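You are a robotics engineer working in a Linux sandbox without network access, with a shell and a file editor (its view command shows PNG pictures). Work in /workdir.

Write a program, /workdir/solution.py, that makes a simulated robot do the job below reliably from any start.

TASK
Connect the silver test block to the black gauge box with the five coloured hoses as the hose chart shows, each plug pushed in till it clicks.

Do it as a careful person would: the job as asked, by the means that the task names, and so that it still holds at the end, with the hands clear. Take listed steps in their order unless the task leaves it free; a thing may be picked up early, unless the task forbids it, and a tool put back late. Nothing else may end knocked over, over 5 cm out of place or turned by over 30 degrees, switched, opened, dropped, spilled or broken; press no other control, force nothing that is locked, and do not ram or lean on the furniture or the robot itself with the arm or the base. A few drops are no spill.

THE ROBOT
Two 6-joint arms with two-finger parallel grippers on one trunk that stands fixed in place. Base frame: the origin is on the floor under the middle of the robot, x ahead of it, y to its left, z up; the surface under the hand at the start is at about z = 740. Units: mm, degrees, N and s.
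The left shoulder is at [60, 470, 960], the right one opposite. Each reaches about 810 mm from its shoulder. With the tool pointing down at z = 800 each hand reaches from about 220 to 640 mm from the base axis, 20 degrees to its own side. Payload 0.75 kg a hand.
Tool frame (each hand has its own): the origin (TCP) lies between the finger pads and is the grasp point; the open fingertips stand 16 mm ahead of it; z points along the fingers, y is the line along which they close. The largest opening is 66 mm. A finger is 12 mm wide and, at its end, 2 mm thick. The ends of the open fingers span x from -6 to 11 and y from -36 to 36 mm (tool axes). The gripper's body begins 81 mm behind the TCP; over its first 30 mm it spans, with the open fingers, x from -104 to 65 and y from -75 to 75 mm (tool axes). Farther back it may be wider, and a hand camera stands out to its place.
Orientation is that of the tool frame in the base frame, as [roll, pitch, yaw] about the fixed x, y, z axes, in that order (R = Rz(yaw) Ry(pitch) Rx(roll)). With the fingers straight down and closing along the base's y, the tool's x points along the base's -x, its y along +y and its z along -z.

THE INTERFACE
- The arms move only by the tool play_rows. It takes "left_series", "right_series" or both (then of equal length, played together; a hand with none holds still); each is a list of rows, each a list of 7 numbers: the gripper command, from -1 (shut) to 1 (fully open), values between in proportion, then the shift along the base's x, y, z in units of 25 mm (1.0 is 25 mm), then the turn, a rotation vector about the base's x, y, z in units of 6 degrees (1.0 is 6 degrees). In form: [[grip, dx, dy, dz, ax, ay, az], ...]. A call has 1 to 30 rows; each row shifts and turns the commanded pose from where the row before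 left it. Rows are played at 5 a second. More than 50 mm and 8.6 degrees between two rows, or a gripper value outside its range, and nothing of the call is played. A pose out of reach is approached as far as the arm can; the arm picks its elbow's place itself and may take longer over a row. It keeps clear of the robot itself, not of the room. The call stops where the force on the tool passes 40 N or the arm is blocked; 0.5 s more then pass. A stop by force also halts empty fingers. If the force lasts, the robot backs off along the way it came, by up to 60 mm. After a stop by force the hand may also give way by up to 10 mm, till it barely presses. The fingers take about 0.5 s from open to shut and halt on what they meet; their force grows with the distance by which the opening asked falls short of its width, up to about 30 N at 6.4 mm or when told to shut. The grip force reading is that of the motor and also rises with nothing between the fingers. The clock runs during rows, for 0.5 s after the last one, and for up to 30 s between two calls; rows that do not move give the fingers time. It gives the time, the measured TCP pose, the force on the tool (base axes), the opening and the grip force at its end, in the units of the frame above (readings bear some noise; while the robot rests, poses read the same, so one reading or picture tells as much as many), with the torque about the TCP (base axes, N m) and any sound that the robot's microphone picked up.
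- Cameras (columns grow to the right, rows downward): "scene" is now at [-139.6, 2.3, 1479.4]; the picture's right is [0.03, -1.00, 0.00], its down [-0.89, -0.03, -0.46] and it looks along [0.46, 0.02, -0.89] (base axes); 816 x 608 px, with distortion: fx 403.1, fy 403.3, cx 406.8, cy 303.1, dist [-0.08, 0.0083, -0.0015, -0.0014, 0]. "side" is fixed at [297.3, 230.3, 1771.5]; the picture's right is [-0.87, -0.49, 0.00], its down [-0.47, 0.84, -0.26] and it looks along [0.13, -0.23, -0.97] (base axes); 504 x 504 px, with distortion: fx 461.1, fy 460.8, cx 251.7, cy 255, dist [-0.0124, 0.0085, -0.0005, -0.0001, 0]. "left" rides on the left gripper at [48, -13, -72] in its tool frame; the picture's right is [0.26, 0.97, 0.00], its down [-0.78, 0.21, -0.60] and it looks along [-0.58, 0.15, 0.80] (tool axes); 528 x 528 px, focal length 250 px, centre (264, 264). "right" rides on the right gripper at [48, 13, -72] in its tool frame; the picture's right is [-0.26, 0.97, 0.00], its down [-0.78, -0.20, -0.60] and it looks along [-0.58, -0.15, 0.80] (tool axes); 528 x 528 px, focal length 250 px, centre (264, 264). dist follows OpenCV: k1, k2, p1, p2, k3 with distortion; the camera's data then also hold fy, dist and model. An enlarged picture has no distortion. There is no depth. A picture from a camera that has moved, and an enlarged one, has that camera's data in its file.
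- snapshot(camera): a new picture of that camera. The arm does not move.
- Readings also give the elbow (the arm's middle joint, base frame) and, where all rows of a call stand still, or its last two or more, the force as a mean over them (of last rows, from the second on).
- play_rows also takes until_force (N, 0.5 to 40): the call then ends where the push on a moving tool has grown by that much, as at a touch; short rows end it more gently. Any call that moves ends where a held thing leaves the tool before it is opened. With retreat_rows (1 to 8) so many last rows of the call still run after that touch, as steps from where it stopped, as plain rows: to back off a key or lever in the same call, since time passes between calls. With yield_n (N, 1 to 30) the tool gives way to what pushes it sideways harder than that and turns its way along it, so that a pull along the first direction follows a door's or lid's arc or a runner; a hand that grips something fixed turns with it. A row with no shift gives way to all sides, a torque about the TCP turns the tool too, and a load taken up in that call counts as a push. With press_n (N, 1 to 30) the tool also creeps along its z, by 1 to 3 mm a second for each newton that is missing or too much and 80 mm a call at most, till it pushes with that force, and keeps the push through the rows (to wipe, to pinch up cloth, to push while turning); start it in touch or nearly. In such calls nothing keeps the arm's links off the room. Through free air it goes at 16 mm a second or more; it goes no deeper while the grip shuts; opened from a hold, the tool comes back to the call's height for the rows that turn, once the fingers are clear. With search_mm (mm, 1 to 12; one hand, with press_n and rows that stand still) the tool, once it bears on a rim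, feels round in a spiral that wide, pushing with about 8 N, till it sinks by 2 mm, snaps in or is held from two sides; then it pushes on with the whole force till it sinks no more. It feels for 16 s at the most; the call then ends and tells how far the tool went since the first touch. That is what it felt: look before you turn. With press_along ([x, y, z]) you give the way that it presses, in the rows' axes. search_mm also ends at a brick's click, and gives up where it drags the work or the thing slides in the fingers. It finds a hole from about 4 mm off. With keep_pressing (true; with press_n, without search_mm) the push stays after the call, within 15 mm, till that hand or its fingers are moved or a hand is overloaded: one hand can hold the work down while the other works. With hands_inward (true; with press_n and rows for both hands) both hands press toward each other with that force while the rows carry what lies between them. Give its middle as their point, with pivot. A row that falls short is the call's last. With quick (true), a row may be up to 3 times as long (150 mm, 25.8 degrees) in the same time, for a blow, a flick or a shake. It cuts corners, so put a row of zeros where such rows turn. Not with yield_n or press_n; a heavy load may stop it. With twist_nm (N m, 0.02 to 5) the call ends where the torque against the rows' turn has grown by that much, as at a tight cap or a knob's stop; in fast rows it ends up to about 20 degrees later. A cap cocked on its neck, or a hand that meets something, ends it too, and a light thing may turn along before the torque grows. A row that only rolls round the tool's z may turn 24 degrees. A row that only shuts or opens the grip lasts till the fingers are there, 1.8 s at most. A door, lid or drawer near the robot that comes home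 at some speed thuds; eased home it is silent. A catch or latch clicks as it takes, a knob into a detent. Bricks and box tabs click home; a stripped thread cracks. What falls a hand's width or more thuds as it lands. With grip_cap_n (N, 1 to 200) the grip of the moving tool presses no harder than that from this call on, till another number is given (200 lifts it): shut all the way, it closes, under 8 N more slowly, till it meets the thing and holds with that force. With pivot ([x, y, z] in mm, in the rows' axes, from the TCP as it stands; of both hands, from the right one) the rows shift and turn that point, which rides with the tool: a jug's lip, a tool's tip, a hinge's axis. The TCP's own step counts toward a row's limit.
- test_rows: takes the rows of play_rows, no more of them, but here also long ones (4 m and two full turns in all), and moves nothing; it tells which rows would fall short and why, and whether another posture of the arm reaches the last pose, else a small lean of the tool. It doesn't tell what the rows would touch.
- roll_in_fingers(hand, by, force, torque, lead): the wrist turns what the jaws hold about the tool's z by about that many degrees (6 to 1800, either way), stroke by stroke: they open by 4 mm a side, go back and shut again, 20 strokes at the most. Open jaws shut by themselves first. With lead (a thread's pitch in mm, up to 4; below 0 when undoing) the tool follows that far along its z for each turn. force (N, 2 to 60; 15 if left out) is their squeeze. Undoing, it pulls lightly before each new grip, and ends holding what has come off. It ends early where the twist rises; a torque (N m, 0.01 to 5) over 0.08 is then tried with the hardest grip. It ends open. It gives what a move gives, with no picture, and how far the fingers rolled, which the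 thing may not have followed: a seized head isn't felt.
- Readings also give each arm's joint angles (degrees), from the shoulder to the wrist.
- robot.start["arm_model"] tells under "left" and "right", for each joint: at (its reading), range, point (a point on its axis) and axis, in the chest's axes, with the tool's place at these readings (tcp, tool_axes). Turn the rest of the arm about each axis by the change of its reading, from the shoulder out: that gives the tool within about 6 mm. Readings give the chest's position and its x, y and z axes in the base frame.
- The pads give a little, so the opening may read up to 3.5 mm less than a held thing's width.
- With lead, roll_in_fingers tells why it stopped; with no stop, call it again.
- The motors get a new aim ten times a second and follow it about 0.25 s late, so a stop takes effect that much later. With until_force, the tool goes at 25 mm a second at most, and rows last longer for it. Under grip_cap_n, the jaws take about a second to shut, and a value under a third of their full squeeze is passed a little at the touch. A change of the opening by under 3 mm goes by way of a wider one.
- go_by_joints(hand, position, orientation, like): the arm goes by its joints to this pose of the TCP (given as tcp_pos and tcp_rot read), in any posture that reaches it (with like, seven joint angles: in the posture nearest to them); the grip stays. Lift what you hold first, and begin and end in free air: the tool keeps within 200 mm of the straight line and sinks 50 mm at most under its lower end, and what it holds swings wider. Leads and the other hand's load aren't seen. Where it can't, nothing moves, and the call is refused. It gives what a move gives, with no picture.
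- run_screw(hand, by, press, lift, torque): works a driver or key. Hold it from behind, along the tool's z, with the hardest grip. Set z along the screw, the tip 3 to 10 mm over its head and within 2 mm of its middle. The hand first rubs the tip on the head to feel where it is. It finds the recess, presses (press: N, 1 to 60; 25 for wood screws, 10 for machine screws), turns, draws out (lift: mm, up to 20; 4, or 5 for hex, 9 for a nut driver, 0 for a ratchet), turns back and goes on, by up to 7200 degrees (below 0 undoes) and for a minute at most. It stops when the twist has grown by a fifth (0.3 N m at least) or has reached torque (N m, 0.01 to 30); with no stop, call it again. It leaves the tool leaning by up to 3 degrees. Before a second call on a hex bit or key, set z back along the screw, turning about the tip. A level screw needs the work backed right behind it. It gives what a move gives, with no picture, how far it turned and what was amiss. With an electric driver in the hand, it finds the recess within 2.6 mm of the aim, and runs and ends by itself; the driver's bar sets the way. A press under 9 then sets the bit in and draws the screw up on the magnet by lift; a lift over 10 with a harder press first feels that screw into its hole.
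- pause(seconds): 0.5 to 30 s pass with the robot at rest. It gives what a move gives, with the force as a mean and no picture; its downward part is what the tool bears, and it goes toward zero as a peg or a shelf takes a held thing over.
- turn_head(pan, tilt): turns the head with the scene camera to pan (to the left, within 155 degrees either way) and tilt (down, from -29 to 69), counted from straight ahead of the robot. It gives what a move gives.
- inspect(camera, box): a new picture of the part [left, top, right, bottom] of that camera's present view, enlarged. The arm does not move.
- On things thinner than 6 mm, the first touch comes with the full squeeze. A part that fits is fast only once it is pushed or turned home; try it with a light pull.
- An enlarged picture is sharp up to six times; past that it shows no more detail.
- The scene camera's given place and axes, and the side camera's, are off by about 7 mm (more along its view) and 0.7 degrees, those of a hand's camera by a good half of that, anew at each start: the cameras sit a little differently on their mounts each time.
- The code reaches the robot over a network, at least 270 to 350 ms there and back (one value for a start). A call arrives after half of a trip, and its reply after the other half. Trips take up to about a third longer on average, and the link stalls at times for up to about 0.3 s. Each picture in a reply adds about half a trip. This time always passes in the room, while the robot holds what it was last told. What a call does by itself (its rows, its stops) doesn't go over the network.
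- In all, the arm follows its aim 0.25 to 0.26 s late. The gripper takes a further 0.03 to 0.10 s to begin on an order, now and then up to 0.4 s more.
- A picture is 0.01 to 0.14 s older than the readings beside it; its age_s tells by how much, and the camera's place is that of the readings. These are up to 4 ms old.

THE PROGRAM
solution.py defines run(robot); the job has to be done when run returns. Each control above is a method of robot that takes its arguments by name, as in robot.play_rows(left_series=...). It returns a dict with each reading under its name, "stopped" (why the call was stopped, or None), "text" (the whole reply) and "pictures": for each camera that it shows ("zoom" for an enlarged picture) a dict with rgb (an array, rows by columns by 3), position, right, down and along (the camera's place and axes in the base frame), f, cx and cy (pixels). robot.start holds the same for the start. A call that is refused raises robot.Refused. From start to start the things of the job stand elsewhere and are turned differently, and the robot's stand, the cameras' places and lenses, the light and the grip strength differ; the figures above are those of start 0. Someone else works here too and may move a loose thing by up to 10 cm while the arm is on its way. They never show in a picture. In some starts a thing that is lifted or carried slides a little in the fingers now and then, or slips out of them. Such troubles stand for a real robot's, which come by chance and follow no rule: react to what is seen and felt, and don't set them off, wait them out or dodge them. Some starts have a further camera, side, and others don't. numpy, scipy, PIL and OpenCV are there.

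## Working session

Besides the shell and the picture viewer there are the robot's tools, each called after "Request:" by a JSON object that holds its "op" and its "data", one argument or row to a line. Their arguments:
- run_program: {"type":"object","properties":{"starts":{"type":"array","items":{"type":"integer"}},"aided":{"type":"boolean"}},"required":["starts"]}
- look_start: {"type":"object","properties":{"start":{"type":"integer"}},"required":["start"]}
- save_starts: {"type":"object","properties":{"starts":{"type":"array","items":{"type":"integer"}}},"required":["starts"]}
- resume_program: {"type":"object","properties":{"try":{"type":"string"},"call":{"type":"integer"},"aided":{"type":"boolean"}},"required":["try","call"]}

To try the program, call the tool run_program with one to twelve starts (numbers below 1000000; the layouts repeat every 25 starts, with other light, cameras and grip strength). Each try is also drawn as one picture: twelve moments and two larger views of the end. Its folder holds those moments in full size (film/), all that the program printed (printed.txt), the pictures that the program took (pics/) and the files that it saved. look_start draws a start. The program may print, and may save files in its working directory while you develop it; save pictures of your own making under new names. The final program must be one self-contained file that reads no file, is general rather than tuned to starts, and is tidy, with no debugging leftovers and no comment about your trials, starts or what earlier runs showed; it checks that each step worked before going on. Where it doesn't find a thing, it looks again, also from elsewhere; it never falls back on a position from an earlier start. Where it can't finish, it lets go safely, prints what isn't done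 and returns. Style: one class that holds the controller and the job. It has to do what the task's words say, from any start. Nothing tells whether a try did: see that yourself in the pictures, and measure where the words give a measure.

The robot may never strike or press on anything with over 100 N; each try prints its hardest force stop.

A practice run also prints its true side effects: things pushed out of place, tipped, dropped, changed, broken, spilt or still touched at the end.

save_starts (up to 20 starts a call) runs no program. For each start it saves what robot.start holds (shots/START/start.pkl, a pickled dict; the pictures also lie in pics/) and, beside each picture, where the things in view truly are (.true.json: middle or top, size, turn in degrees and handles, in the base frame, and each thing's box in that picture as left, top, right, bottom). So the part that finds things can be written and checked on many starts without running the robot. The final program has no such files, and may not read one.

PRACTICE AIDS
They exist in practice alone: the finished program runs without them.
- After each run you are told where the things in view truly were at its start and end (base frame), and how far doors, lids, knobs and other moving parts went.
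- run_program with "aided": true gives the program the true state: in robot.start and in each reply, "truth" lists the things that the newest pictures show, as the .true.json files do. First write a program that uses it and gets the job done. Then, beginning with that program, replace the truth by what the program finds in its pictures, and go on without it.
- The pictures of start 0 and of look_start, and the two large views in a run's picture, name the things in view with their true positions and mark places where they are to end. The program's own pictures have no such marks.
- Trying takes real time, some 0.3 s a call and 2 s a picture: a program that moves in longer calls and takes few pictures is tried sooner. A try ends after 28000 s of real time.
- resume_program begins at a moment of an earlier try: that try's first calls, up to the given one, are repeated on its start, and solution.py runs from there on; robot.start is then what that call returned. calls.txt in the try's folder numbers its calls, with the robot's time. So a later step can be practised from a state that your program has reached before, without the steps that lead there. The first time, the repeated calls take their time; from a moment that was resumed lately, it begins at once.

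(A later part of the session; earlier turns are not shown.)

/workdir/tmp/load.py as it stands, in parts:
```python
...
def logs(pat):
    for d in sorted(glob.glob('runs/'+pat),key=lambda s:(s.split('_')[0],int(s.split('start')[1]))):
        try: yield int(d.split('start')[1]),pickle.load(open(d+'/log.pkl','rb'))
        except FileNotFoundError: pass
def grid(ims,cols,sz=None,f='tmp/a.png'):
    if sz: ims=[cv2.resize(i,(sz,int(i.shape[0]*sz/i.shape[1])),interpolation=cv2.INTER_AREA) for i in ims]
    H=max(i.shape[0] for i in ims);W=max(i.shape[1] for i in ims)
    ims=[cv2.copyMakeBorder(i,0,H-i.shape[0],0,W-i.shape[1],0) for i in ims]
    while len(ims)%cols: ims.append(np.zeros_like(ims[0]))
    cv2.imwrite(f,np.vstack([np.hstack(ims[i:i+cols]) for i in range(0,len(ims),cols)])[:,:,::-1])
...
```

```bash
cd /workdir; cat tmp/g3.py; cat tmp/t3.py; cat tmp/t5.py; cat tmp/load.py; cat tmp/sv1.py; cat tmp/m.py
```

```text
exec(open('tmp/vis.py').read()); exec(open('tmp/load.py').read())
from scipy.optimize import least_squares
# per finger (near, far): tip y, tip y slope, front x0, front slope, rear x0, rear slope
def fingers(par,side):
    P=[];T=[];O=[];K=[]
    for f,s in enumerate((side,-side)):
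        y0,ys,xb,k1,xa,k2=par[6*f:6*f+6]
        for i,(a,d,o,ts) in enumerate((([0,s*y0,16],[1,s*ys,0],[0,-s,1],np.linspace(-3.5,3.5,8)),([xb,s*33,16],[-k1,0,-1],[-1,-s,0],np.linspace(3,28,14)),([xa,s*35,16],[k2,s*.4,-1],[1,0,1],np.linspace(2,22,14)))):
            for t in ts: P.append(np.array(a)+t*np.array(d,float));T.append(np.array(d)/np.linalg.norm(d));O.append(o);K.append(i+3*f)
    return np.array(P),np.array(T),np.array(O,float),np.array(K)
def calib(v,par,spans):
    P,T,O,K=fingers(par,v.side)
    l=cv2.GaussianBlur(v.rgb.mean(2),(0,0),1); ref=np.percentile(v.sample(v.project(P*[1,1.2,1]-[0,0,12])[None],l),50)
    M=ramp(np.log(l+5),np.log(ref+5)+.55,np.log(ref+5)+.25).astype(np.float32)
    u=v.project(P); n=v.project(P+O*.1)-u; t=v.project(P+T*.1)-u; t/=np.linalg.norm(t,axis=1)[:,None]; n-=t*(n*t).sum(1)[:,None]; n/=np.linalg.norm(n,axis=1)[:,None]
    D=np.array([(x,y,z) for x in np.arange(-9,9.1,1) for y in np.arange(-9,9.1,1) for z in(-9,-6,-3,0,3,6,9)])@v.R.T
    U=v.project(P[None]+D[:,None]); S=(v.sample(U-4*n,M)-v.sample(U+4*n,M)).mean(1)
    return fit(v,lambda e:(P,T,O,K),M,np.zeros(3),np.eye(3),np.r_[6,6,6,np.radians([.3,.3,.3])],spans=spans,start=(D[S.argmax()],np.eye(3)))
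V=[]
for s in range(25):
    st=pickle.load(open(f'shots/{s}/start.pkl','rb'))
    for h in('left','right'):
        v=tool_view(st['pictures'][h],h,np.zeros(2)); v.side=-1 if h=='left' else 1; V.append(v)
par=np.array([32,0,-6,.2,6,.21]*2)
for it in range(5):
    F=[calib(v,par,(8,6) if it<3 else (6,4,3)) for v in V]; ok=np.argsort([-f[2] for f in F])[:36]
    def res(x):
        out=[]
        for i,k in enumerate(ok):
            v=V[k];p,R,q,d=F[k]; P=fingers(x[:12],v.side)[0]
            out.append(((v.project(P@R.T+x[12+3*i:15+3*i])-d['q'])*d['n']).sum(1)*np.sqrt(d['w']))
        D=x[12:].reshape(-1,3)*[[1,V[k].side,1] for k in ok]
        return np.r_[np.concatenate(out),D.mean(0)*30]
    x=least_squares(res,np.r_[par,np.ravel([F[k][0] for k in ok])],loss='soft_l1',f_scale=1,max_nfev=10).x; par=x[:12]
    D=x[12:].reshape(-1,3); print(par,'sd',D.std(0),np.median([f[2] for f in F]))
print(np.round([f[2] for f in F],2)); print(np.median([f[3]['sd'] for f in F],0)); print(np.mean([f[0] for f in F[::2]],0),np.mean([f[0] for f in F[1::2]],0),F[0][0],F[1][0])
o=np.argsort([f[2] for f in F])[[0,1,4,25]]
grid([draw(V[i],F[i][3]['P']@F[i][1].T+F[i][0],k=2)[250:800,100:950] for i in o],2,700)
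F=np.diag([-1.,1,-1])
def tr(x):
    return [(t['centre'],t['tilt']) for t in x.log[-1][4] or [] if t['name']=='yellow test plug' or 'block' in t['name'] or 'box' in t['name']]
def align(a,b):
    c=np.cross(a,b); return Rot.from_rotvec(c/max(np.linalg.norm(c),1e-9)*np.arctan2(np.linalg.norm(c),a@b)).as_matrix()
def run(robot):
    x=X(robot); sc=x.pic('scene')
    for h in H:
        x.z[h]=PLAY*[-1,1,-1,0,1,-1]*(h=='left')
        cast=View(x.pic(h)).cast
        v=tool_view(x.pic(h,[164,150,364,350]),h,cast)
        p,R,q,d=fit(v,plug_edges,v.like('yellow'),np.array([3,0,8.]),F,np.r_[6,3,6,np.radians([3,15,2])],spans=(40,40,25,14,8,4,3))
        x.P('plug',p,q)
        def look(gap,box=[198,200,330,332]):
            pic=x.pic(h,box); v=tool_view(pic,h,cast); w=View(pic,cast)
            tR=w.R@v.R.T; tp=w.pos-tR@v.pos
            hide=np.zeros(v.a.shape,np.float32); cv2.fillConvexPoly(hide,cv2.convexHull(v.project(d['P']@R.T+p).astype(np.int32)),1); hide=cv2.dilate(hide,np.ones((9,9)))
            ps,Rs,qs,ds=find_socket(v,p+R[:,0]*(26+gap),R,socket_edges,hide)
            x.P('  LOOK',R.T@(ps-p),Rot.from_matrix(R.T@Rs).as_euler('xyz',degrees=True),round(qs,2),ds['sd'][:3],'world',tp+tR@ps,tr(x))
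            return x.now[h][0]+x.now[h][1]@ps+(tp-x.now[h][0])*0,x.now[h][1]@Rs[:,0],tp+tR@ps
        def target(S,n,gap):
            tR=align(x.now[h][1]@R[:,0],n)@x.now[h][1]
            return S-n*(26+gap)-tR@p,tR
        _,n,S=look(24,[176,200,352,376])
        x.go({h:target(S,n,32)},step=5); x.go({h:target(S,n,20)},step=4)
        _,n,S=look(20,[198,230,330,362])
        tR=target(S,n,0)[1]
        def tg(gap): return S-n*(24.5+gap)-x.now[h][1]@p,tR
        x.go({h:tg(15)},step=3); x.go({h:tg(11)},step=3)
        _,_,S=look(11)
        x.go({h:tg(7)},step=3); x.go({h:tg(3)},step=3)
        look(3)
        sb=[int(v) for v in np.r_[View(sc,cast).project(S)-[40,25],View(sc,cast).project(S)+[40,35]]]
        for gap in (-2,-7,-12):
            x.go({h:tg(gap)},step=3,contact=True); look(gap)
        for f in (3,6,9,12):
            x.go({h:tg(-12)},step=3,force=n*f,contact=True); look(-10); x.pic('scene',sb)
        x.go({h:x.now[h]},force=n*0,contact=True)
        x.gripper({h:0.0}); x.go({h:(x.now[h][0]+[0,0,25],x.now[h][1])}); x.pic(h,[164,100,364,300]); x.pic('scene',sb); x.P(tr(x))
    x.save()
def tr(x):
    return [(t['centre'],t['tilt']) for t in x.r.get('truth') or [] if t['name']=='yellow test plug' and t['centre'][1]<0]
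def run(robot):
    x=X(robot); h='right'; x.grip[h]=0.0; x.grip['left']=0.0; A=x.arm[h]
    x.pic(h,[164,130,364,330])
    p,R=x.now[h]; n=np.array([np.cos(.1),np.sin(.1),0])
    x.go({h:(p+[-8,-1,-3],R)},step=4)
    x.go({h:(p+[-2,-0.3,-3],R)},step=2); x.P(tr(x))
    x.gripper({h:-1}); x.P(tr(x))
    x.show=lambda *a:None
    aim=x.q(h)+x.z[h]
    def jm(dq):
        nonlocal aim
        a,b=A.fk(aim),A.fk(aim+dq); aim=aim+dq
        x.play('j',{h:[[-1,*((b[0]-a[0])/25),*(Rot.from_matrix(b[1]@a[1].T).as_rotvec(degrees=True)/6)]]+[[-1,0,0,0,0,0,0]]*2})
        x.P('%.1f'%x.r['t'],'s %.1f'%((x.now[h][0]-p)@n),'z %.1f'%x.now[h][0][2],'aim-q',np.degrees(aim-x.q(h)),'F',x.r['right_mean force'],'M',x.r['right_moment'],tr(x),[l for l in x.r['text'].split('\n') if not l.startswith(('left','right','chest','head','t:','stops so'))])
        return (x.now[h][0]-p)@n
    jm(-x.z[h]); s0=jm(np.zeros(6))
    J=A.fk(aim)[2][:2][:,[0,4]]; d=np.zeros(6); d[[0,4]]=np.linalg.solve(J,n[:2]); x.P('d',np.degrees(d))
    for rep in range(2):
        for i in range(14):
            if jm(-d*1.2)<s0-4.5: break
        x.pic(h,[198,200,330,332])
        k=0
        for i in range(22):
            s=jm(d*1.2)
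            if ((A.fk(aim)[0]-p)@n-s)>9: break
        x.pic(h,[198,200,330,332])
        jm(-d*6)
    x.gripper({h:0})
    x.pic(h,[198,200,330,332])
    x.save()
import pickle,glob,numpy as np,cv2
def logs(pat):
    for d in sorted(glob.glob('runs/'+pat),key=lambda s:(s.split('_')[0],int(s.split('start')[1]))):
        try: yield int(d.split('start')[1]),pickle.load(open(d+'/log.pkl','rb'))
        except FileNotFoundError: pass
def grid(ims,cols,sz=None,f='tmp/a.png'):
    if sz: ims=[cv2.resize(i,(sz,int(i.shape[0]*sz/i.shape[1])),interpolation=cv2.INTER_AREA) for i in ims]
    H=max(i.shape[0] for i in ims);W=max(i.shape[1] for i in ims)
    ims=[cv2.copyMakeBorder(i,0,H-i.shape[0],0,W-i.shape[1],0) for i in ims]
    while len(ims)%cols: ims.append(np.zeros_like(ims[0]))
    cv2.imwrite(f,np.vstack([np.hstack(ims[i:i+cols]) for i in range(0,len(ims),cols)])[:,:,::-1])
def plot(series,title='',w=800,h=220):
    im=np.full((h,w,3),255,np.uint8); a=np.concatenate([np.ravel(s) for s in series]); lo,hi=a.min(),a.max()+1e-9
    st=10**np.floor(np.log10((hi-lo)/2)); st*=5 if (hi-lo)/st>12 else 1
    Y=lambda v:int(h-8-(v-lo)/(hi-lo)*(h-16))
    for g in np.arange(np.ceil(lo/st)*st,hi,st): cv2.line(im,(35,Y(g)),(w,Y(g)),(220,220,220)); cv2.putText(im,'%g'%round(g,3),(0,Y(g)+4),0,.35,(0,0,0))
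    for s,c in zip(series,((0,0,255),(255,0,0),(0,160,0),(200,0,200),(0,180,180),(0,0,0))):
        P=np.array([(int(38+i*(w-42)/max(1,len(s)-1)),Y(v)) for i,v in enumerate(s)]); cv2.polylines(im,[P],False,c,1,cv2.LINE_AA)
        for p in P: cv2.circle(im,tuple(map(int,p)),2,c,-1)
    cv2.putText(im,title,(45,14),0,.5,(0,0,0)); return im
def scat(x,y,title='',w=400,h=260):
    im=np.full((h,w,3),255,np.uint8)
    def ax(a,n):
        lo,hi=a.min(),a.max()+1e-9; st=10**np.floor(np.log10((hi-lo)/2)); st*=5 if (hi-lo)/st>12 else 1
        return (lambda v:(v-lo)/(hi-lo)*(n-50)+35),np.arange(np.ceil(lo/st)*st,hi,st)
    X,gx=ax(x,w);Y,gy=ax(y,h)
    for g in gx: cv2.line(im,(int(X(g)),0),(int(X(g)),h-15),(225,225,225)); cv2.putText(im,'%g'%round(g,3),(int(X(g))-8,h-4),0,.33,(0,0,0))
    for g in gy: cv2.line(im,(30,h-int(Y(g))),(w,h-int(Y(g))),(225,225,225)); cv2.putText(im,'%g'%round(g,3),(0,h-int(Y(g))+4),0,.33,(0,0,0))
    for a,b in zip(x,y): cv2.circle(im,(int(X(a)),h-int(Y(b))),2,(0,0,255),-1)
    cv2.putText(im,title,(45,12),0,.45,(0,0,0)); return im
import sys; sys.path.insert(0,'tmp')
from load import *
np.set_printoptions(precision=2,suppress=True,linewidth=200)
def proj(p,P):
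    v=(np.array(P,float)-p['position'])@np.array([p['right'],p['down'],p['along']]).T
    return v[...,:2]/v[...,2:]*p['f']+[p['cx'],p['cy']]
def mosaic(pics,z):
    x,y=np.meshgrid(np.arange(700,150,-1.),np.arange(520,-520,-1.),indexing='ij')
    P=np.dstack([x,y,np.full_like(x,z)]);out=np.zeros(x.shape+(3,),np.uint8)
    for p in pics:
        u=proj(p,P).astype(np.float32);h,w=p['rgb'].shape[:2]
        ok=(u[...,0]>=0)&(u[...,0]<=w-1)&(u[...,1]>=0)&(u[...,1]<=h-1)
        out[ok]=cv2.remap(p['rgb'],u[...,0],u[...,1],cv2.INTER_LINEAR)[ok]
    return out
ims=[]
for s,L in logs('007*'):
    P=[l[2] for l in L if l[0]=='pic']
    if s==25: print([(p['rgb'].shape,p['f']) for p in P[:4]])
    ims.append(mosaic(P[1:3],748))
grid(ims,3,640)
grid([[l[2] for l in L if l[0]=='pic'][k]['rgb'] for s,L in logs('007*') if s in(25,31) for k in (1,3)],2,f='tmp/b.png')
import sys,cv2,numpy as np,glob,os
# usage: m.py rundir cols size names...
d=sys.argv[1]; cols=int(sys.argv[2]); sz=int(sys.argv[3]); fs=[]
for n in sys.argv[4:]:
    fs+=sorted(glob.glob(os.path.join(d,n+'*.png'))+glob.glob(os.path.join(d,n+'*.jpg')))
ims=[]
for f in fs:
    im=cv2.imread(f); k=sz/im.shape[1]
    im=cv2.resize(im,None,fx=k,fy=k,interpolation=cv2.INTER_AREA if k<1 else cv2.INTER_CUBIC)
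    cv2.putText(im,os.path.basename(f)[:-4],(4,14),0,0.5,(255,0,255),1); ims.append(im)
H=max(i.shape[0] for i in ims)
ims=[cv2.copyMakeBorder(i,0,H-i.shape[0],0,sz-i.shape[1],0) for i in ims]
while len(ims)%cols: ims.append(np.zeros_like(ims[0]))
cv2.imwrite('tmp/a.png',np.vstack([np.hstack(ims[i:i+cols]) for i in range(0,len(ims),cols)]))
```

View /workdir/start0/pics/000_scene.png

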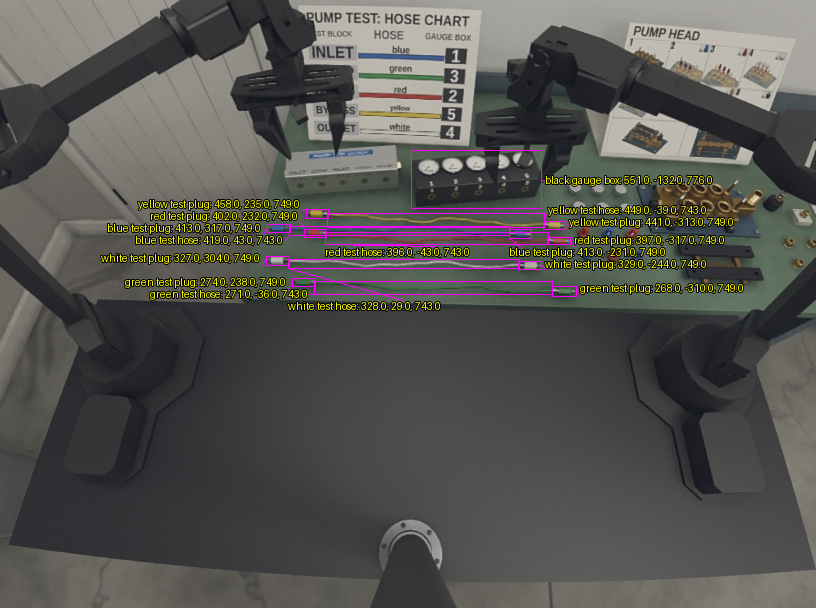

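```bash
cd /workdir; cat tmp/tr2.py; python3 - <<'E'
import json
d=json.load(open('shots/0/pics/'+sorted(__import__('os').listdir('shots/0/pics'))[0]))
print(__import__('os').listdir('shots/0/pics'))
d=json.load(open('shots/0/pics/000_scene.true.json'))
print(type(d))
for t in (d if isinstance(d,list) else d.get('things',d)): print(t)
E
ls runs/007_start25 runs/007_start25/pics; cat runs/007_start25/calls.txt | cut -c1-200
```

```text
import json,glob,numpy as np
for s in range(25):
    P={}
    for f in glob.glob(f'shots/{s}/pics/*.true.json'):
        for t in json.load(open(f))['things']:
            if 'plug' in t['name']: P[t['name'][0],t['centre'][1]>0]=t['centre']
    print('%2d'%s,' '.join('%s:'%c+'/'.join(('%3d,%4d'%tuple(P[c,k][:2]) if (c,k) in P else '   ?    ') for k in (True,False)) for c in 'gwrby'))
['000_scene.png', '000_left.json', '000_left.png', '000_side.true.json', '000_scene.json', '000_scene.true.json', '000_right.true.json', '000_right.png', '000_left.true.json', '000_side.json', '000_right.json', '000_side.png']
<class 'dict'>
{'name': 'blue test hose', 'centre': [419.0, 43.0, 743.0], 'corners': [[413.0, 293.0, 749.0], [414.0, -207.0, 749.0], [414.0, -207.0, 749.0], [413.0, 293.0, 749.0]], 'top_z': 749.0, 'box': [289, 226, 509, 235]}
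{'name': 'blue test plug', 'centre': [413.0, 317.0, 749.0], 'size': [17.0, 15.0, 48.0], 'yaw': 9.0, 'tilt': 90, 'foot_top_z': [740.0, 757.0], 'box': [267, 224, 290, 232]}
{'name': 'blue test plug', 'centre': [413.0, -231.0, 749.0], 'size': [17.0, 15.0, 48.0], 'yaw': 169.0, 'tilt': 90, 'foot_top_z': [740.0, 757.0], 'box': [509, 229, 531, 238]}
{'name': 'green test hose', 'centre': [271.0, -36.0, 743.0], 'corners': [[274.0, 214.0, 749.0], [268.0, -286.0, 749.0], [268.0, -286.0, 749.0], [274.0, 214.0, 749.0]], 'top_z': 749.0, 'box': [314, 281, 552, 294]}
{'name': 'green test plug', 'centre': [274.0, 238.0, 749.0], 'size': [17.0, 15.0, 48.0], 'yaw': 170.0, 'tilt': 90, 'foot_top_z': [740.0, 757.0], 'box': [292, 278, 315, 286]}
{'name': 'green test plug', 'centre': [268.0, -310.0, 749.0], 'size': [17.0, 15.0, 48.0], 'yaw': 0.0, 'tilt': 90, 'foot_top_z': [740.0, 757.0], 'box': [552, 286, 576, 296]}
{'name': 'red test hose', 'centre': [396.0, -43.0, 743.0], 'corners': [[401.0, 208.0, 749.0], [397.0, -293.0, 749.0], [397.0, -293.0, 749.0], [401.0, 208.0, 749.0]], 'top_z': 749.0, 'box': [325, 232, 548, 244]}
{'name': 'red test plug', 'centre': [402.0, 232.0, 749.0], 'size': [17.0, 15.0, 48.0], 'yaw': 162.0, 'tilt': 90, 'foot_top_z': [740.0, 757.0], 'box': [304, 229, 326, 237]}
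{'name': 'red test plug', 'centre': [397.0, -317.0, 749.0], 'size': [17.0, 15.0, 48.0], 'yaw': 173.0, 'tilt': 90, 'foot_top_z': [740.0, 757.0], 'box': [547, 237, 570, 244]}
{'name': 'yellow test hose', 'centre': [449.0, -39.0, 743.0], 'corners': [[442.0, -289.0, 749.0], [442.0, -289.0, 749.0], [457.0, 211.0, 749.0], [457.0, 211.0, 749.0]], 'top_z': 749.0, 'box': [327, 213, 544, 227]}
{'name': 'yellow test plug', 'centre': [458.0, 235.0, 749.0], 'size': [17.0, 15.0, 48.0], 'yaw': -1.0, 'tilt': 90, 'foot_top_z': [740.0, 757.0], 'box': [306, 209, 328, 218]}
{'name': 'yellow test plug', 'centre': [441.0, -313.0, 749.0], 'size': [17.0, 15.0, 48.0], 'yaw': 1.0, 'tilt': 90, 'foot_top_z': [740.0, 757.0], 'box': [543, 221, 565, 229]}
{'name': 'white test hose', 'centre': [328.0, 29.0, 743.0], 'corners': [[327.0, 280.0, 749.0], [329.0, -220.0, 749.0], [329.0, -220.0, 749.0], [327.0, 280.0, 749.0]], 'top_z': 749.0, 'box': [288, 259, 519, 268]}
{'name': 'white test plug', 'centre': [327.0, 304.0, 749.0], 'size': [17.0, 15.0, 48.0], 'yaw': 171.0, 'tilt': 90, 'foot_top_z': [740.0, 757.0], 'box': [266, 256, 289, 265]}
{'name': 'white test plug', 'centre': [329.0, -244.0, 749.0], 'size': [17.0, 15.0, 48.0], 'yaw': 1.0, 'tilt': 90, 'foot_top_z': [740.0, 757.0], 'box': [518, 261, 541, 269]}
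{'name': 'black gauge box', 'centre': [551.0, -132.0, 776.0], 'size': [290.0, 90.0, 73.0], 'yaw': -82.0, 'tilt': 0, 'foot_top_z': [740.0, 813.0], 'box': [411, 150, 541, 208]}
runs/007_start25:
calls.txt
dbg.txt
film
film.png
log.pkl
pics
printed.txt
solution.py

runs/007_start25/pics:
000_left.json
000_left.png
000_right.json
000_right.png
000_scene.json
000_scene.png
000_side.json
000_side.png
004_scene.json
004_scene.png
005_zoom.json
005_zoom.png
006_zoom.json
006_zoom.png
007_zoom.json
007_zoom.png
008_left.json
008_left.png
009_right.json
009_right.png
014_left.json
014_left.png
015_right.json
015_right.png
021_zoom.json
021_zoom.png
022_zoom.json
022_zoom.png
1 3.8 s play_rows
2 5.2 s turn_head
3 5.6 s snapshot
4 6.1 s inspect
5 6.6 s inspect
6 7.2 s inspect
7 7.7 s snapshot
8 8.2 s snapshot
9 11.4 s play_rows
10 13.5 s play_rows
11 14.9 s play_rows
12 15.3 s snapshot
13 15.8 s snapshot
14 18.0 s play_rows
15 19.5 s play_rows
16 20.9 s play_rows
17 22.6 s play_rows
18 22.9 s inspect
19 23.4 s inspect
```

```bash
cd /workdir; sed -n '/^def run/,$p' runs/007_start25/solution.py; python3 tmp/m.py runs/007_start25/pics 3 560 005 006 007 014 015 021 022; cat runs/007_start25/dbg.txt | cut -c1-250; python3 tmp/tr2.py
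```

```text
def run(robot):
    x=X(robot)
    x.go({'left':([300,470,980],down(45)),'right':([300,-470,980],down(-45))})
    robot.turn_head(pan=0,tilt=52)
    p=x.pic('scene')
    x.pic('scene',box(p,[[170,500,740],[170,-40,740],[690,500,815],[690,-40,815]]))
    x.pic('scene',box(p,[[170,-520,740],[170,40,740],[690,-520,815],[690,40,815]]))
    x.pic('scene',box(p,[[560,420,740],[560,-260,740],[760,420,1050],[760,-260,1050]]))
    T=[t for t in robot.start['truth'] if 'plug' in t['name']]
    k=int(robot.start['left_tcp_pos'][0]*10)%5
    col=['blue','green','red','yellow','white'][k]
    pl=sorted([np.array(t['centre']) for t in T if col in t['name']],key=lambda c:-c[1])
    x.pic('left');x.pic('right')
    if len(pl)==2 and pl[1][0]<500:
        x.grip={'left':0.,'right':0.}
        pit=[0,-15,-30][int(robot.start['right_tcp_pos'][0]*10)%3]
        x.P(col,pit)
        R={'left':down(90,pit),'right':down(-90,pit)};P=dict(zip(H,pl))
        x.go({h:(P[h]+[0,0,150],R[h]) for h in H})
        x.settle({h:(P[h]-R[h][:,2]*45,R[h]) for h in H},tol=3,tries=2)
        x.pic('left');x.pic('right')
        x.settle({h:(P[h]-R[h][:,2]*10,R[h]) for h in H},tol=3,tries=2,step=10)
        x.gripper({'left':-1,'right':-1})
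        x.go({h:(P[h]+[0,0,60],R[h]) for h in H})
        x.pic('left',[164,140,364,340]);x.pic('right',[164,140,364,340])
    x.save()
go 3.8 None []
    left meas [296.7, 470.2, 982.5] [-179.9, -0.2, -135.0] F [-0.3, -1.1, 3.6] 66.0 0.1
    right meas [297.7, -471.1, 984.5] [179.5, 0.3, 134.9] F [5.0, 0.9, -0.3] 66.0 0.1
      err left [ 3.3 -0.2 -2.5] mid [ 0.23  0.75 -0.12 -0.16 -0.7   0.28]
      err right [ 2.3  1.1 -4.5] mid [ 0.39  1.1  -0.01 -0.09 -0.52  0.33]
green -30
go 11.4 None []
    left meas [274.6, 236.5, 895.0] [-179.6, 31.3, -90.8] F [-3.6, 9.1, 0.1] 33.0 0.1
    right meas [265.9, -309.7, 897.5] [180.0, 31.9, 90.9] F [-3.8, -5.8, -0.2] 33.0 0.1
      err left [-0.6  1.5  4. ] mid [-0.46 -0.42  0.27  0.87 -0.9   0.06]
      err right [ 2.1 -0.3  1.5] mid [-0.75  0.13  0.16  0.84 -1.47 -0.32]
go 13.5 None []
    left meas [272.1, 218.3, 790.4] [-179.8, 30.7, -89.7] F [-3.3, 6.1, 3.6] 33.0 0.1
    right meas [265.1, -290.6, 788.5] [-179.8, 30.2, 89.6] F [-4.0, -5.2, 3.7] 33.0 0.1
      err left [ 1.9  -2.8  -2.43] mid [-0.66 -0.04 -0.15  1.1  -1.52 -0.46]
      err right [ 2.9   3.1  -0.53] mid [-0.71  0.49 -0.52  0.58 -1.5  -0.59]
go 14.9 None []
    left meas [274.6, 215.6, 787.9] [180.0, 29.9, -89.3] F [-4.7, 7.2, 3.7] 33.0 0.0
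    right meas [269.4, -285.4, 786.5] [-180.0, 29.9, 89.9] F [-2.4, -4.8, 2.2] 33.0 0.0
      err left [-0.6  -0.1   0.07] mid [-0.41 -0.1   0.    0.83 -1.6  -0.73]
      err right [-1.4  -2.1   1.47] mid [-0.67  0.01  0.04  0.49 -1.5  -0.59]
go 18.0 None []
    left meas [272.0, 231.9, 761.2] [180.0, 29.7, -90.0] F [0.7, -8.6, 16.9] 32.4 0.0
    right meas [267.3, -307.0, 758.6] [-179.7, 30.3, 90.2] F [0.6, 2.6, 3.1] 33.0 0.1
      err left [ 2.    1.1  -3.54] mid [-0.67  0.61 -0.3   0.51 -1.77 -0.71]
      err right [ 0.7   2.   -0.94] mid [-0.56  0.17 -0.17  0.47 -1.79 -0.32]
go 19.5 None []
    left meas [272.3, 231.7, 761.1] [-179.8, 29.7, -89.7] F [-9.7, 4.2, 22.4] 31.8 0.1
      err left [ 1.7   1.3  -3.44] mid [-0.93  1.29 -0.53  0.25 -1.94 -0.96]
grip 20.9 None []
    left meas [279.1, 232.6, 760.9] [-178.8, 29.4, -89.4] F [-2.6, 4.4, 20.8] 15.8 32.9
    right meas [267.2, -307.9, 758.0] [-180.0, 30.3, 89.9] F [0.1, 2.8, 3.5] 15.8 33.2
go 22.6 None []
    left meas [275.9, 238.0, 801.2] [-179.9, 29.9, -90.8] F [4.2, -10.5, -5.7] 15.8 32.7
    right meas [269.8, -307.5, 809.2] [179.6, 29.5, 90.0] F [4.3, 7.7, -6.5] 15.8 33.0
      err left [-1.9  0.   7.8] mid [-0.89  0.25 -0.67  0.85 -0.52 -0.76]
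      err right [-1.8 -2.5 -0.2] mid [-0.61  0.22  0.08  0.57 -1.46 -0.32]
 0 g:274, 238/268,-310 w:327, 304/329,-244 r:402, 232/397,-317 b:413, 317/413,-231 y:458, 235/441,-313
 1 g:289, 185/319,-362 w:366, 260/353,-288 r:379, 193/391,-355 b:507, 206/425,-326 y:462, 229/462,-319
 2 g:218, 351/232,-197 w:304, 320/290,-219 r:335, 236/263,-307 b:364, 340/363,-208 y:427, 368/394,-179
 3 g:245, 258/237,-290 w:312, 345/289,-203 r:344, 295/355,-252 b:381, 368/380,-180 y:413, 330/413,-219
 4 g:283, 336/308,-212 w:343, 407/321,-141 r:493, 376/374,-152 b:413, 363/426,-182 y:512, 307/645,-225
 5 g:287, 315/290,-233 w:319, 342/344,-205 r:387, 336/382,-212 b:421, 354/421,-195 y:463, 330/463,-219
 6 g:232, 393/230,-155 w:290, 391/278,-157 r:329, 380/329,-169 b:364, 386/363,-162 y:506, 323/466,-224
 7 g:313, 198/313,-349 w:266, 237/362,-298 r:377, 268/404,-280 b:418, 297/493,-238 y:478, 225/506,-318
 8 g:223, 331/243,-217 w:295, 358/277,-189 r:327, 328/326,-220 b:370, 358/372,-190 y:471, 245/584,-291
 9 g:232, 274/234,-274 w:301, 310/429,-222 r:310, 223/374,-319 b:366, 291/385,-258 y:407, 191/291,-341
10 g:282, 194/249,-349 w:225, 279/258,-251 r:339, 252/364,-295 b:368, 322/370,-226 y:422, 279/416,-269
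11 g:263, 409/273,-139 w:346, 390/311,-157 r:416, 415/382,-131 b:401, 302/283,-232 y:485, 321/413,-223
12 g:244, 398/239,-150 w:310, 395/280,-152 r:264, 294/254,-254 b:366, 390/361,-158 y:407, 366/398,-182
13 g:242, 293/245,-255 w:281, 321/304,-226 r:305, 240/324,-307 b:370, 302/367,-246 y:432, 292/417,-256
14 g:247, 303/225,-243 w:335, 223/403,-320 r:188, 227/304,-299 b:375, 311/367,-228 y:418, 308/414,-240
15 g:227, 206/234,-342 w:293, 167/270,-381 r:343, 226/333,-322 b:380, 270/368,-278 y:411, 191/405,-357
16 g:275, 260/256,-282 w:230, 329/286,-202 r:317, 320/322,-228 b:382, 341/366,-207 y:413, 282/420,-266
17 g:237, 367/222,-181 w:313, 366/297,-182 r:399, 282/375,-255 b:370, 361/373,-187 y:427, 348/427,-200
18 g:280,  71/292,-472 w:343, 127/264,-412 r:392, 137/361,-410 b:426, 207/415,-341 y:497, 193/473,-355
19 g:214, 371/216,-177 w:275, 297/286,-251 r:321, 328/334,-220 b:378, 352/370,-196 y:440, 205/543,-333
20 g:281, 279/312,-268 w:327, 353/317,-195 r:378, 368/368,-180 b:421, 333/410,-215 y:466, 283/486,-265
21 g:316, 115/265,-431 w:337, 212/321,-336 r:376, 135/332,-411 b:417, 210/420,-338 y:488, 129/400,-412
22 g:244, 159/230,-389 w:274, 268/250,-279 r:329, 277/457,-250 b:374, 313/404,-227 y:385, 258/383,-290
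23 g:356, 111/316,-435 w:270, 155/277,-393 r:386, 199/382,-349 b:425, 208/422,-340 y:492, 180/474,-367
24 g:247, 376/244,-172 w:366, 427/297,-117 r:304, 333/282,-215 b:467, 341/441,-206 y:389, 368/492,-166
```

View /workdir/tmp/a.png

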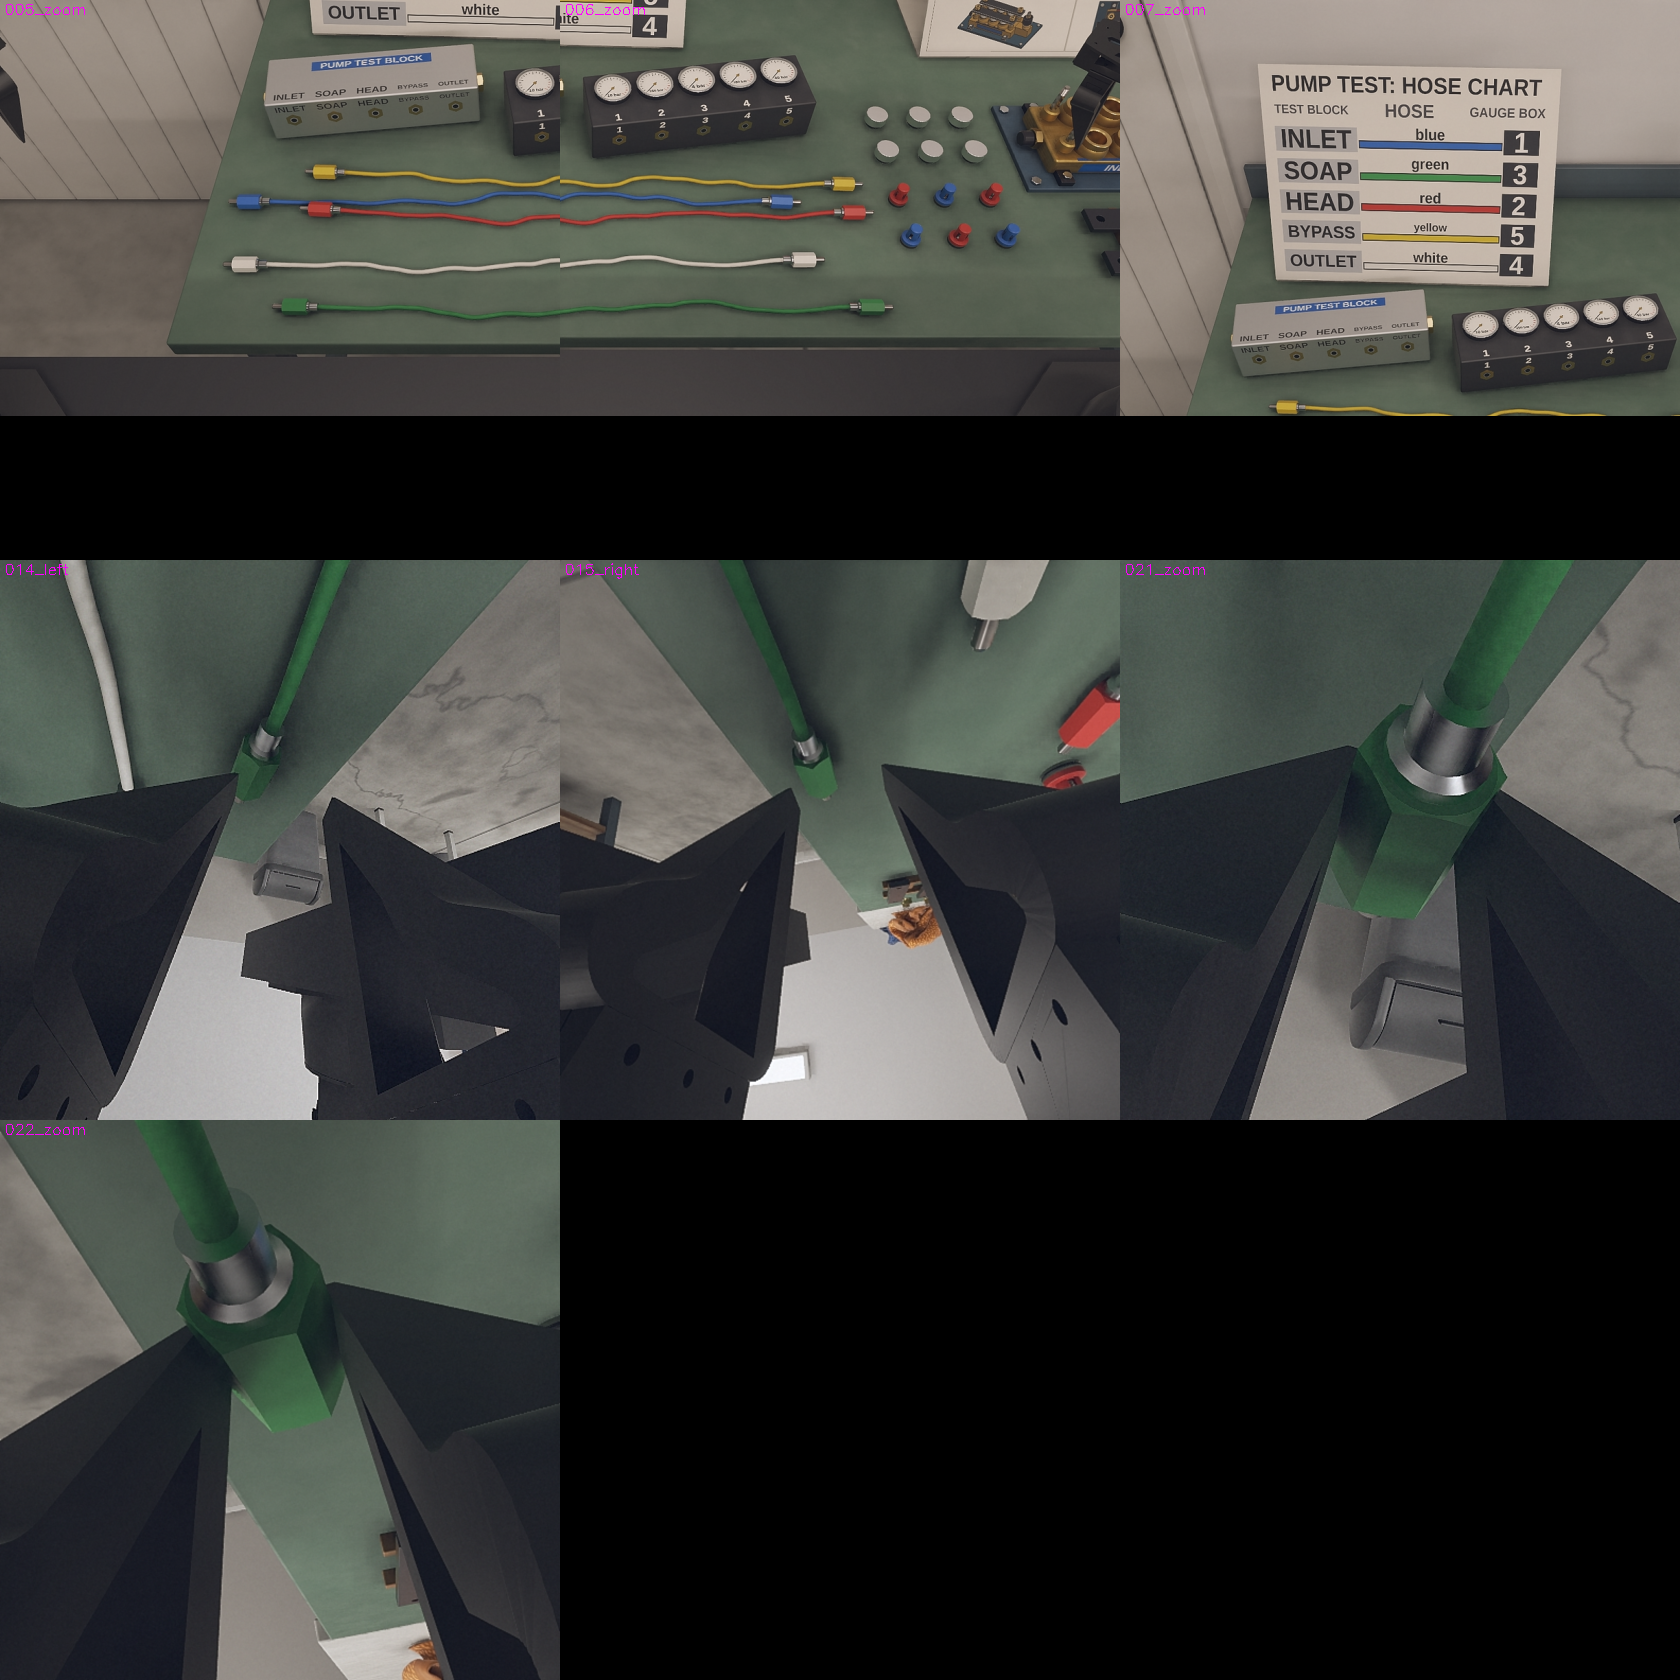

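```bash
cd /workdir; python3 - <<'E'
import pickle,numpy as np,cv2,sys
sys.path.insert(0,'tmp')
from load import *
st=pickle.load(open('shots/0/start.pkl','rb'))
m=st['arm_model']['left']
print(m['range']); print(m['axis']); print(m['point']); print(m['tcp']); print(st['arm_model']['right']['range'])
print(st.keys())
a=st['pictures']['scene']['rgb'][0:200,200:620]; 
ims=[cv2.resize(np.clip(255*(a/255.)**0.6,0,255).astype('uint8'),None,fx=3,fy=3,interpolation=cv2.INTER_CUBIC)]
a=st['pictures']['side']['rgb'][120:380,100:504]
ims+=[cv2.resize(np.clip(255*(a/255.)**0.6,0,255).astype('uint8'),None,fx=3,fy=3,interpolation=cv2.INTER_CUBIC)]
grid(ims,1)
E
cat tmp/reach.py; ls runs/013_start0/film
```

```text
[[-175.0, 175.0], [-104.0, 70.0], [0.0, 0.0], [2.0, 178.0], [-175.0, 175.0], [-105.0, 126.0], [-175.0, 175.0]]
[[0.0, 0.0, -1.0], [0.7717, 0.636, 0.0], [0.0, 0.0, 0.0], [0.7717, 0.636, 0.0], [-0.6332, 0.7682, -0.0942], [0.7717, 0.636, -0.0001], [0.0069, -0.0082, 0.9999]]
[[60.0, 470.0, -48.0], [60.0, 470.0, 0.0], [60.0, 470.0, 0.0], [128.2, 387.3, 286.5], [254.8, 233.7, 305.3], [318.1, 156.8, 314.7], [317.4, 157.7, 210.0]]
[316.8, 158.5, 115.0]
[[-175.0, 175.0], [-104.0, 70.0], [0.0, 0.0], [2.0, 178.0], [-175.0, 175.0], [-105.0, 126.0], [-175.0, 175.0]]
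dict_keys(['stopped', 'text', 't', 'left_tcp_pos', 'left_tcp_rot', 'left_ft_force', 'left_moment', 'left_finger_gap', 'left_grip_force', 'left_joint angles', 'left_elbow', 'right_tcp_pos', 'right_tcp_rot', 'right_ft_force', 'right_moment', 'right_finger_gap', 'right_grip_force', 'right_joint angles', 'right_elbow', 'chest position', 'chest axes', 'head pan, tilt', 'pictures', 'arm_model'])
import json,glob,numpy as np
L={}
for s in range(25):
    d={}
    for f in glob.glob(f'shots/{s}/pics/*.true.json'):
        for t in json.load(open(f))['things']:
            if 'block' in t['name'] or 'box' in t['name']: d[t['name'][:3]]=t
    o='%2d '%s
    for k,sh,pitch,dep in (('sil',470,50,40),('bla',-470,55,45)):
        if k not in d: o+=' '*44; continue
        t=d[k]; yaw=(t['yaw']+90+90)%180-90; n=np.array([np.cos(np.radians(yaw)),np.sin(np.radians(yaw))]); l=np.array([-n[1],n[0]])
        S=[np.array(t['centre'][:2])-n*(dep+14)+l*pitch*(2-i) for i in range(5)]
        o+='%s %4d %4d %3d '%(k,*t['centre'][:2],yaw)+' '.join('%d'%np.linalg.norm(p-[60,sh]) for p in S)+' (%d) | '%np.linalg.norm(S[4 if sh>0 else 0]-[60,-sh])
    print(o)
00_52s.png
01_54s.png
02_67s.png
03_72s.png
04_78s.png
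05_91s.png
06_97s.png
07_109s.png
08_117s.png
09_124s.png
10_139s.png
11_140s.png
```

View /workdir/tmp/a.png

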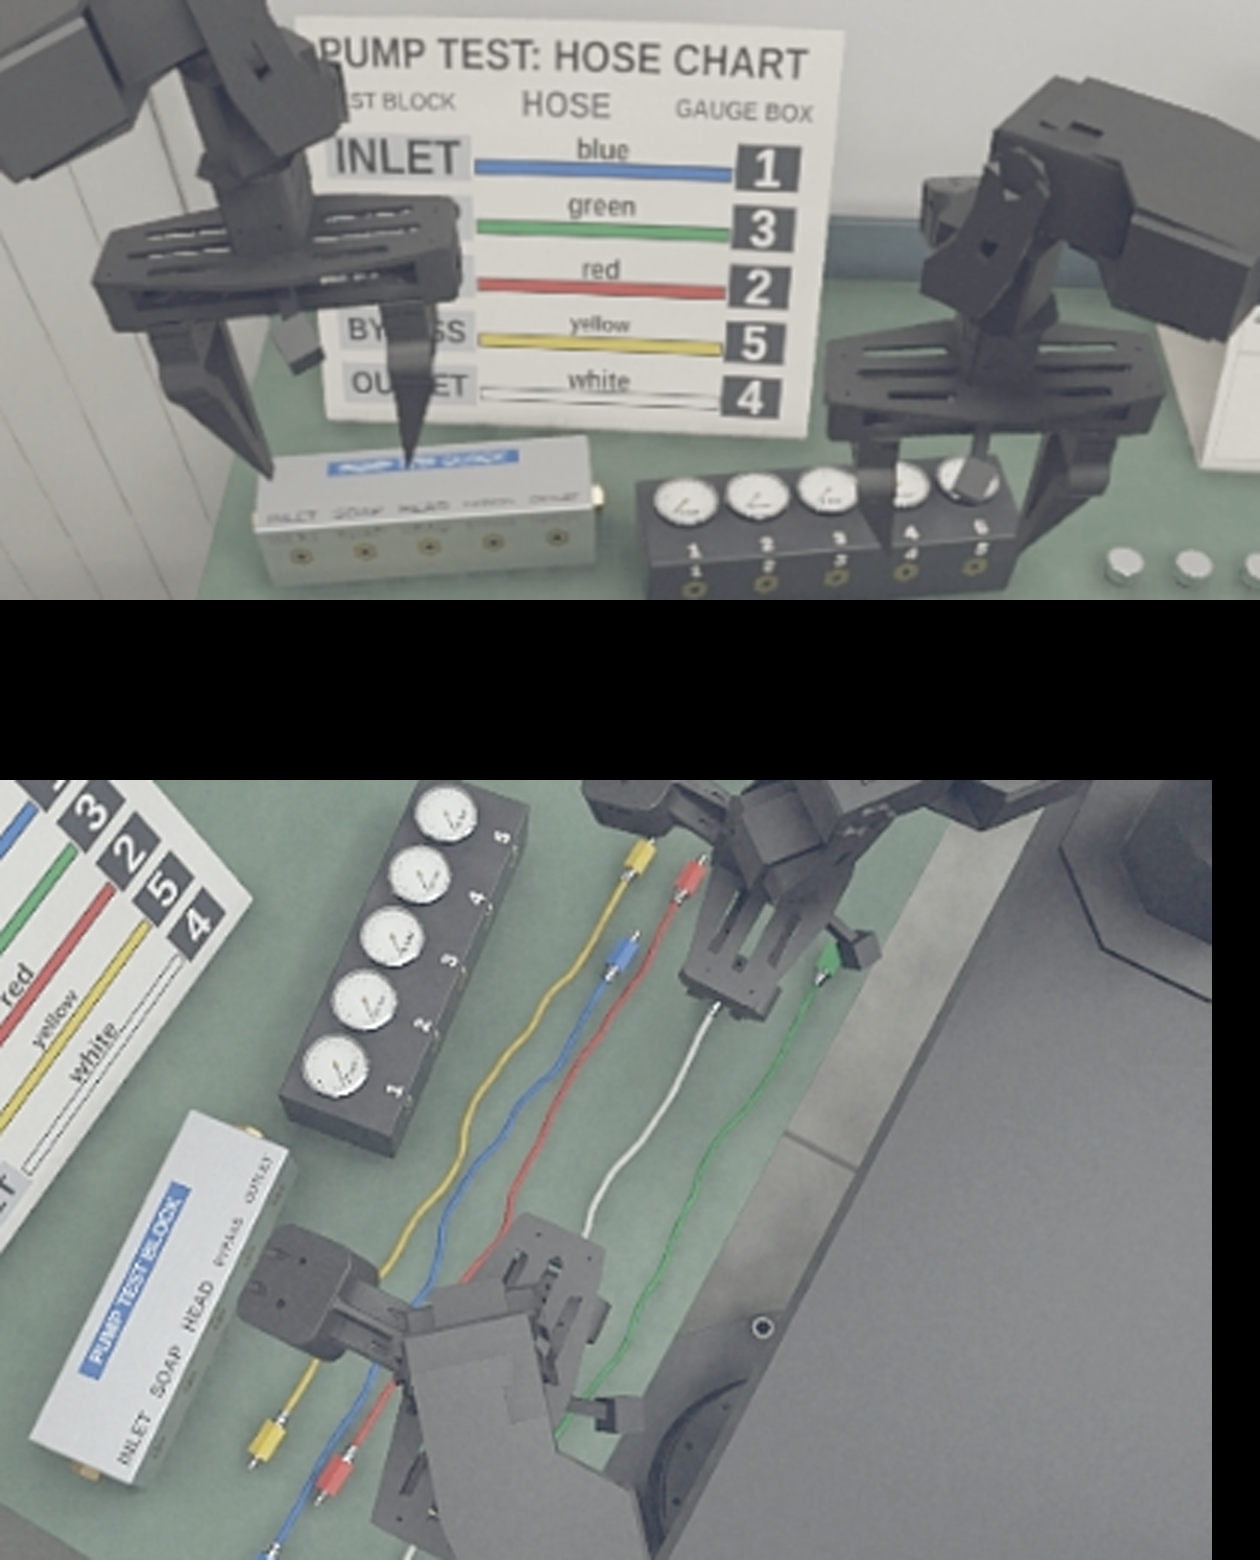

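```bash
cd /workdir; mkdir -p src; cat > tmp/s1.py <<'E'
import sys; sys.path.insert(0,'tmp')
from load import *
import json,glob
np.set_printoptions(precision=1,suppress=True,linewidth=200)
def truth(s):
    d={}
    for f in glob.glob(f'shots/{s%25}/pics/*.true.json'):
        for t in json.load(open(f))['things']:
            if 'block' in t['name'] or 'box' in t['name']: d[t['name'][:3]]=t
    return d
def proj(p,P):
    v=(np.array(P,float)-p['position'])@np.array([p['right'],p['down'],p['along']]).T
    return v[...,:2]/v[...,2:]*p['f']+[p['cx']-.5,p['cy']-.5]
ims=[]
for s,L in logs('007*'):
    if s not in (25,27,28): continue
    P=[l[2] for l in L if l[0]=='pic']; T=truth(s)
    for k,p,zs in (('sil',P[3],(806,776)),('bla',P[2],(813,776))):
        if k not in T: continue
        t=T[k]; yaw=np.radians((t['yaw']+180)%180-90); n=np.array([np.cos(yaw),np.sin(yaw),0]); l=np.array([-n[1],n[0],0])
        for z in zs:
            a,b=np.meshgrid(np.arange(70,-80,-.5),np.arange(170,-170,-.5),indexing='ij')
            Q=np.r_[t['centre'][:2],z]+a[...,None]*n+b[...,None]*l
            u=proj(p,Q).astype(np.float32); im=cv2.remap(p['rgb'],u[...,0],u[...,1],cv2.INTER_CUBIC)
            for g in range(-150,151,50): cv2.line(im,(340-2*g,0),(340-2*g,300),(255,0,255),1)
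            for g in (-50,0,50): cv2.line(im,(0,140-2*g),(680,140-2*g),(255,0,255),1)
            ims.append(im)
grid(ims,2)
for s in range(25):
    T=truth(s)
    if len(T)==2: print(s,np.linalg.norm(np.subtract(T['sil']['centre'],T['bla']['centre'])).round(),end='; ')
E
python3 tmp/s1.py
```

```text
(no output)
```

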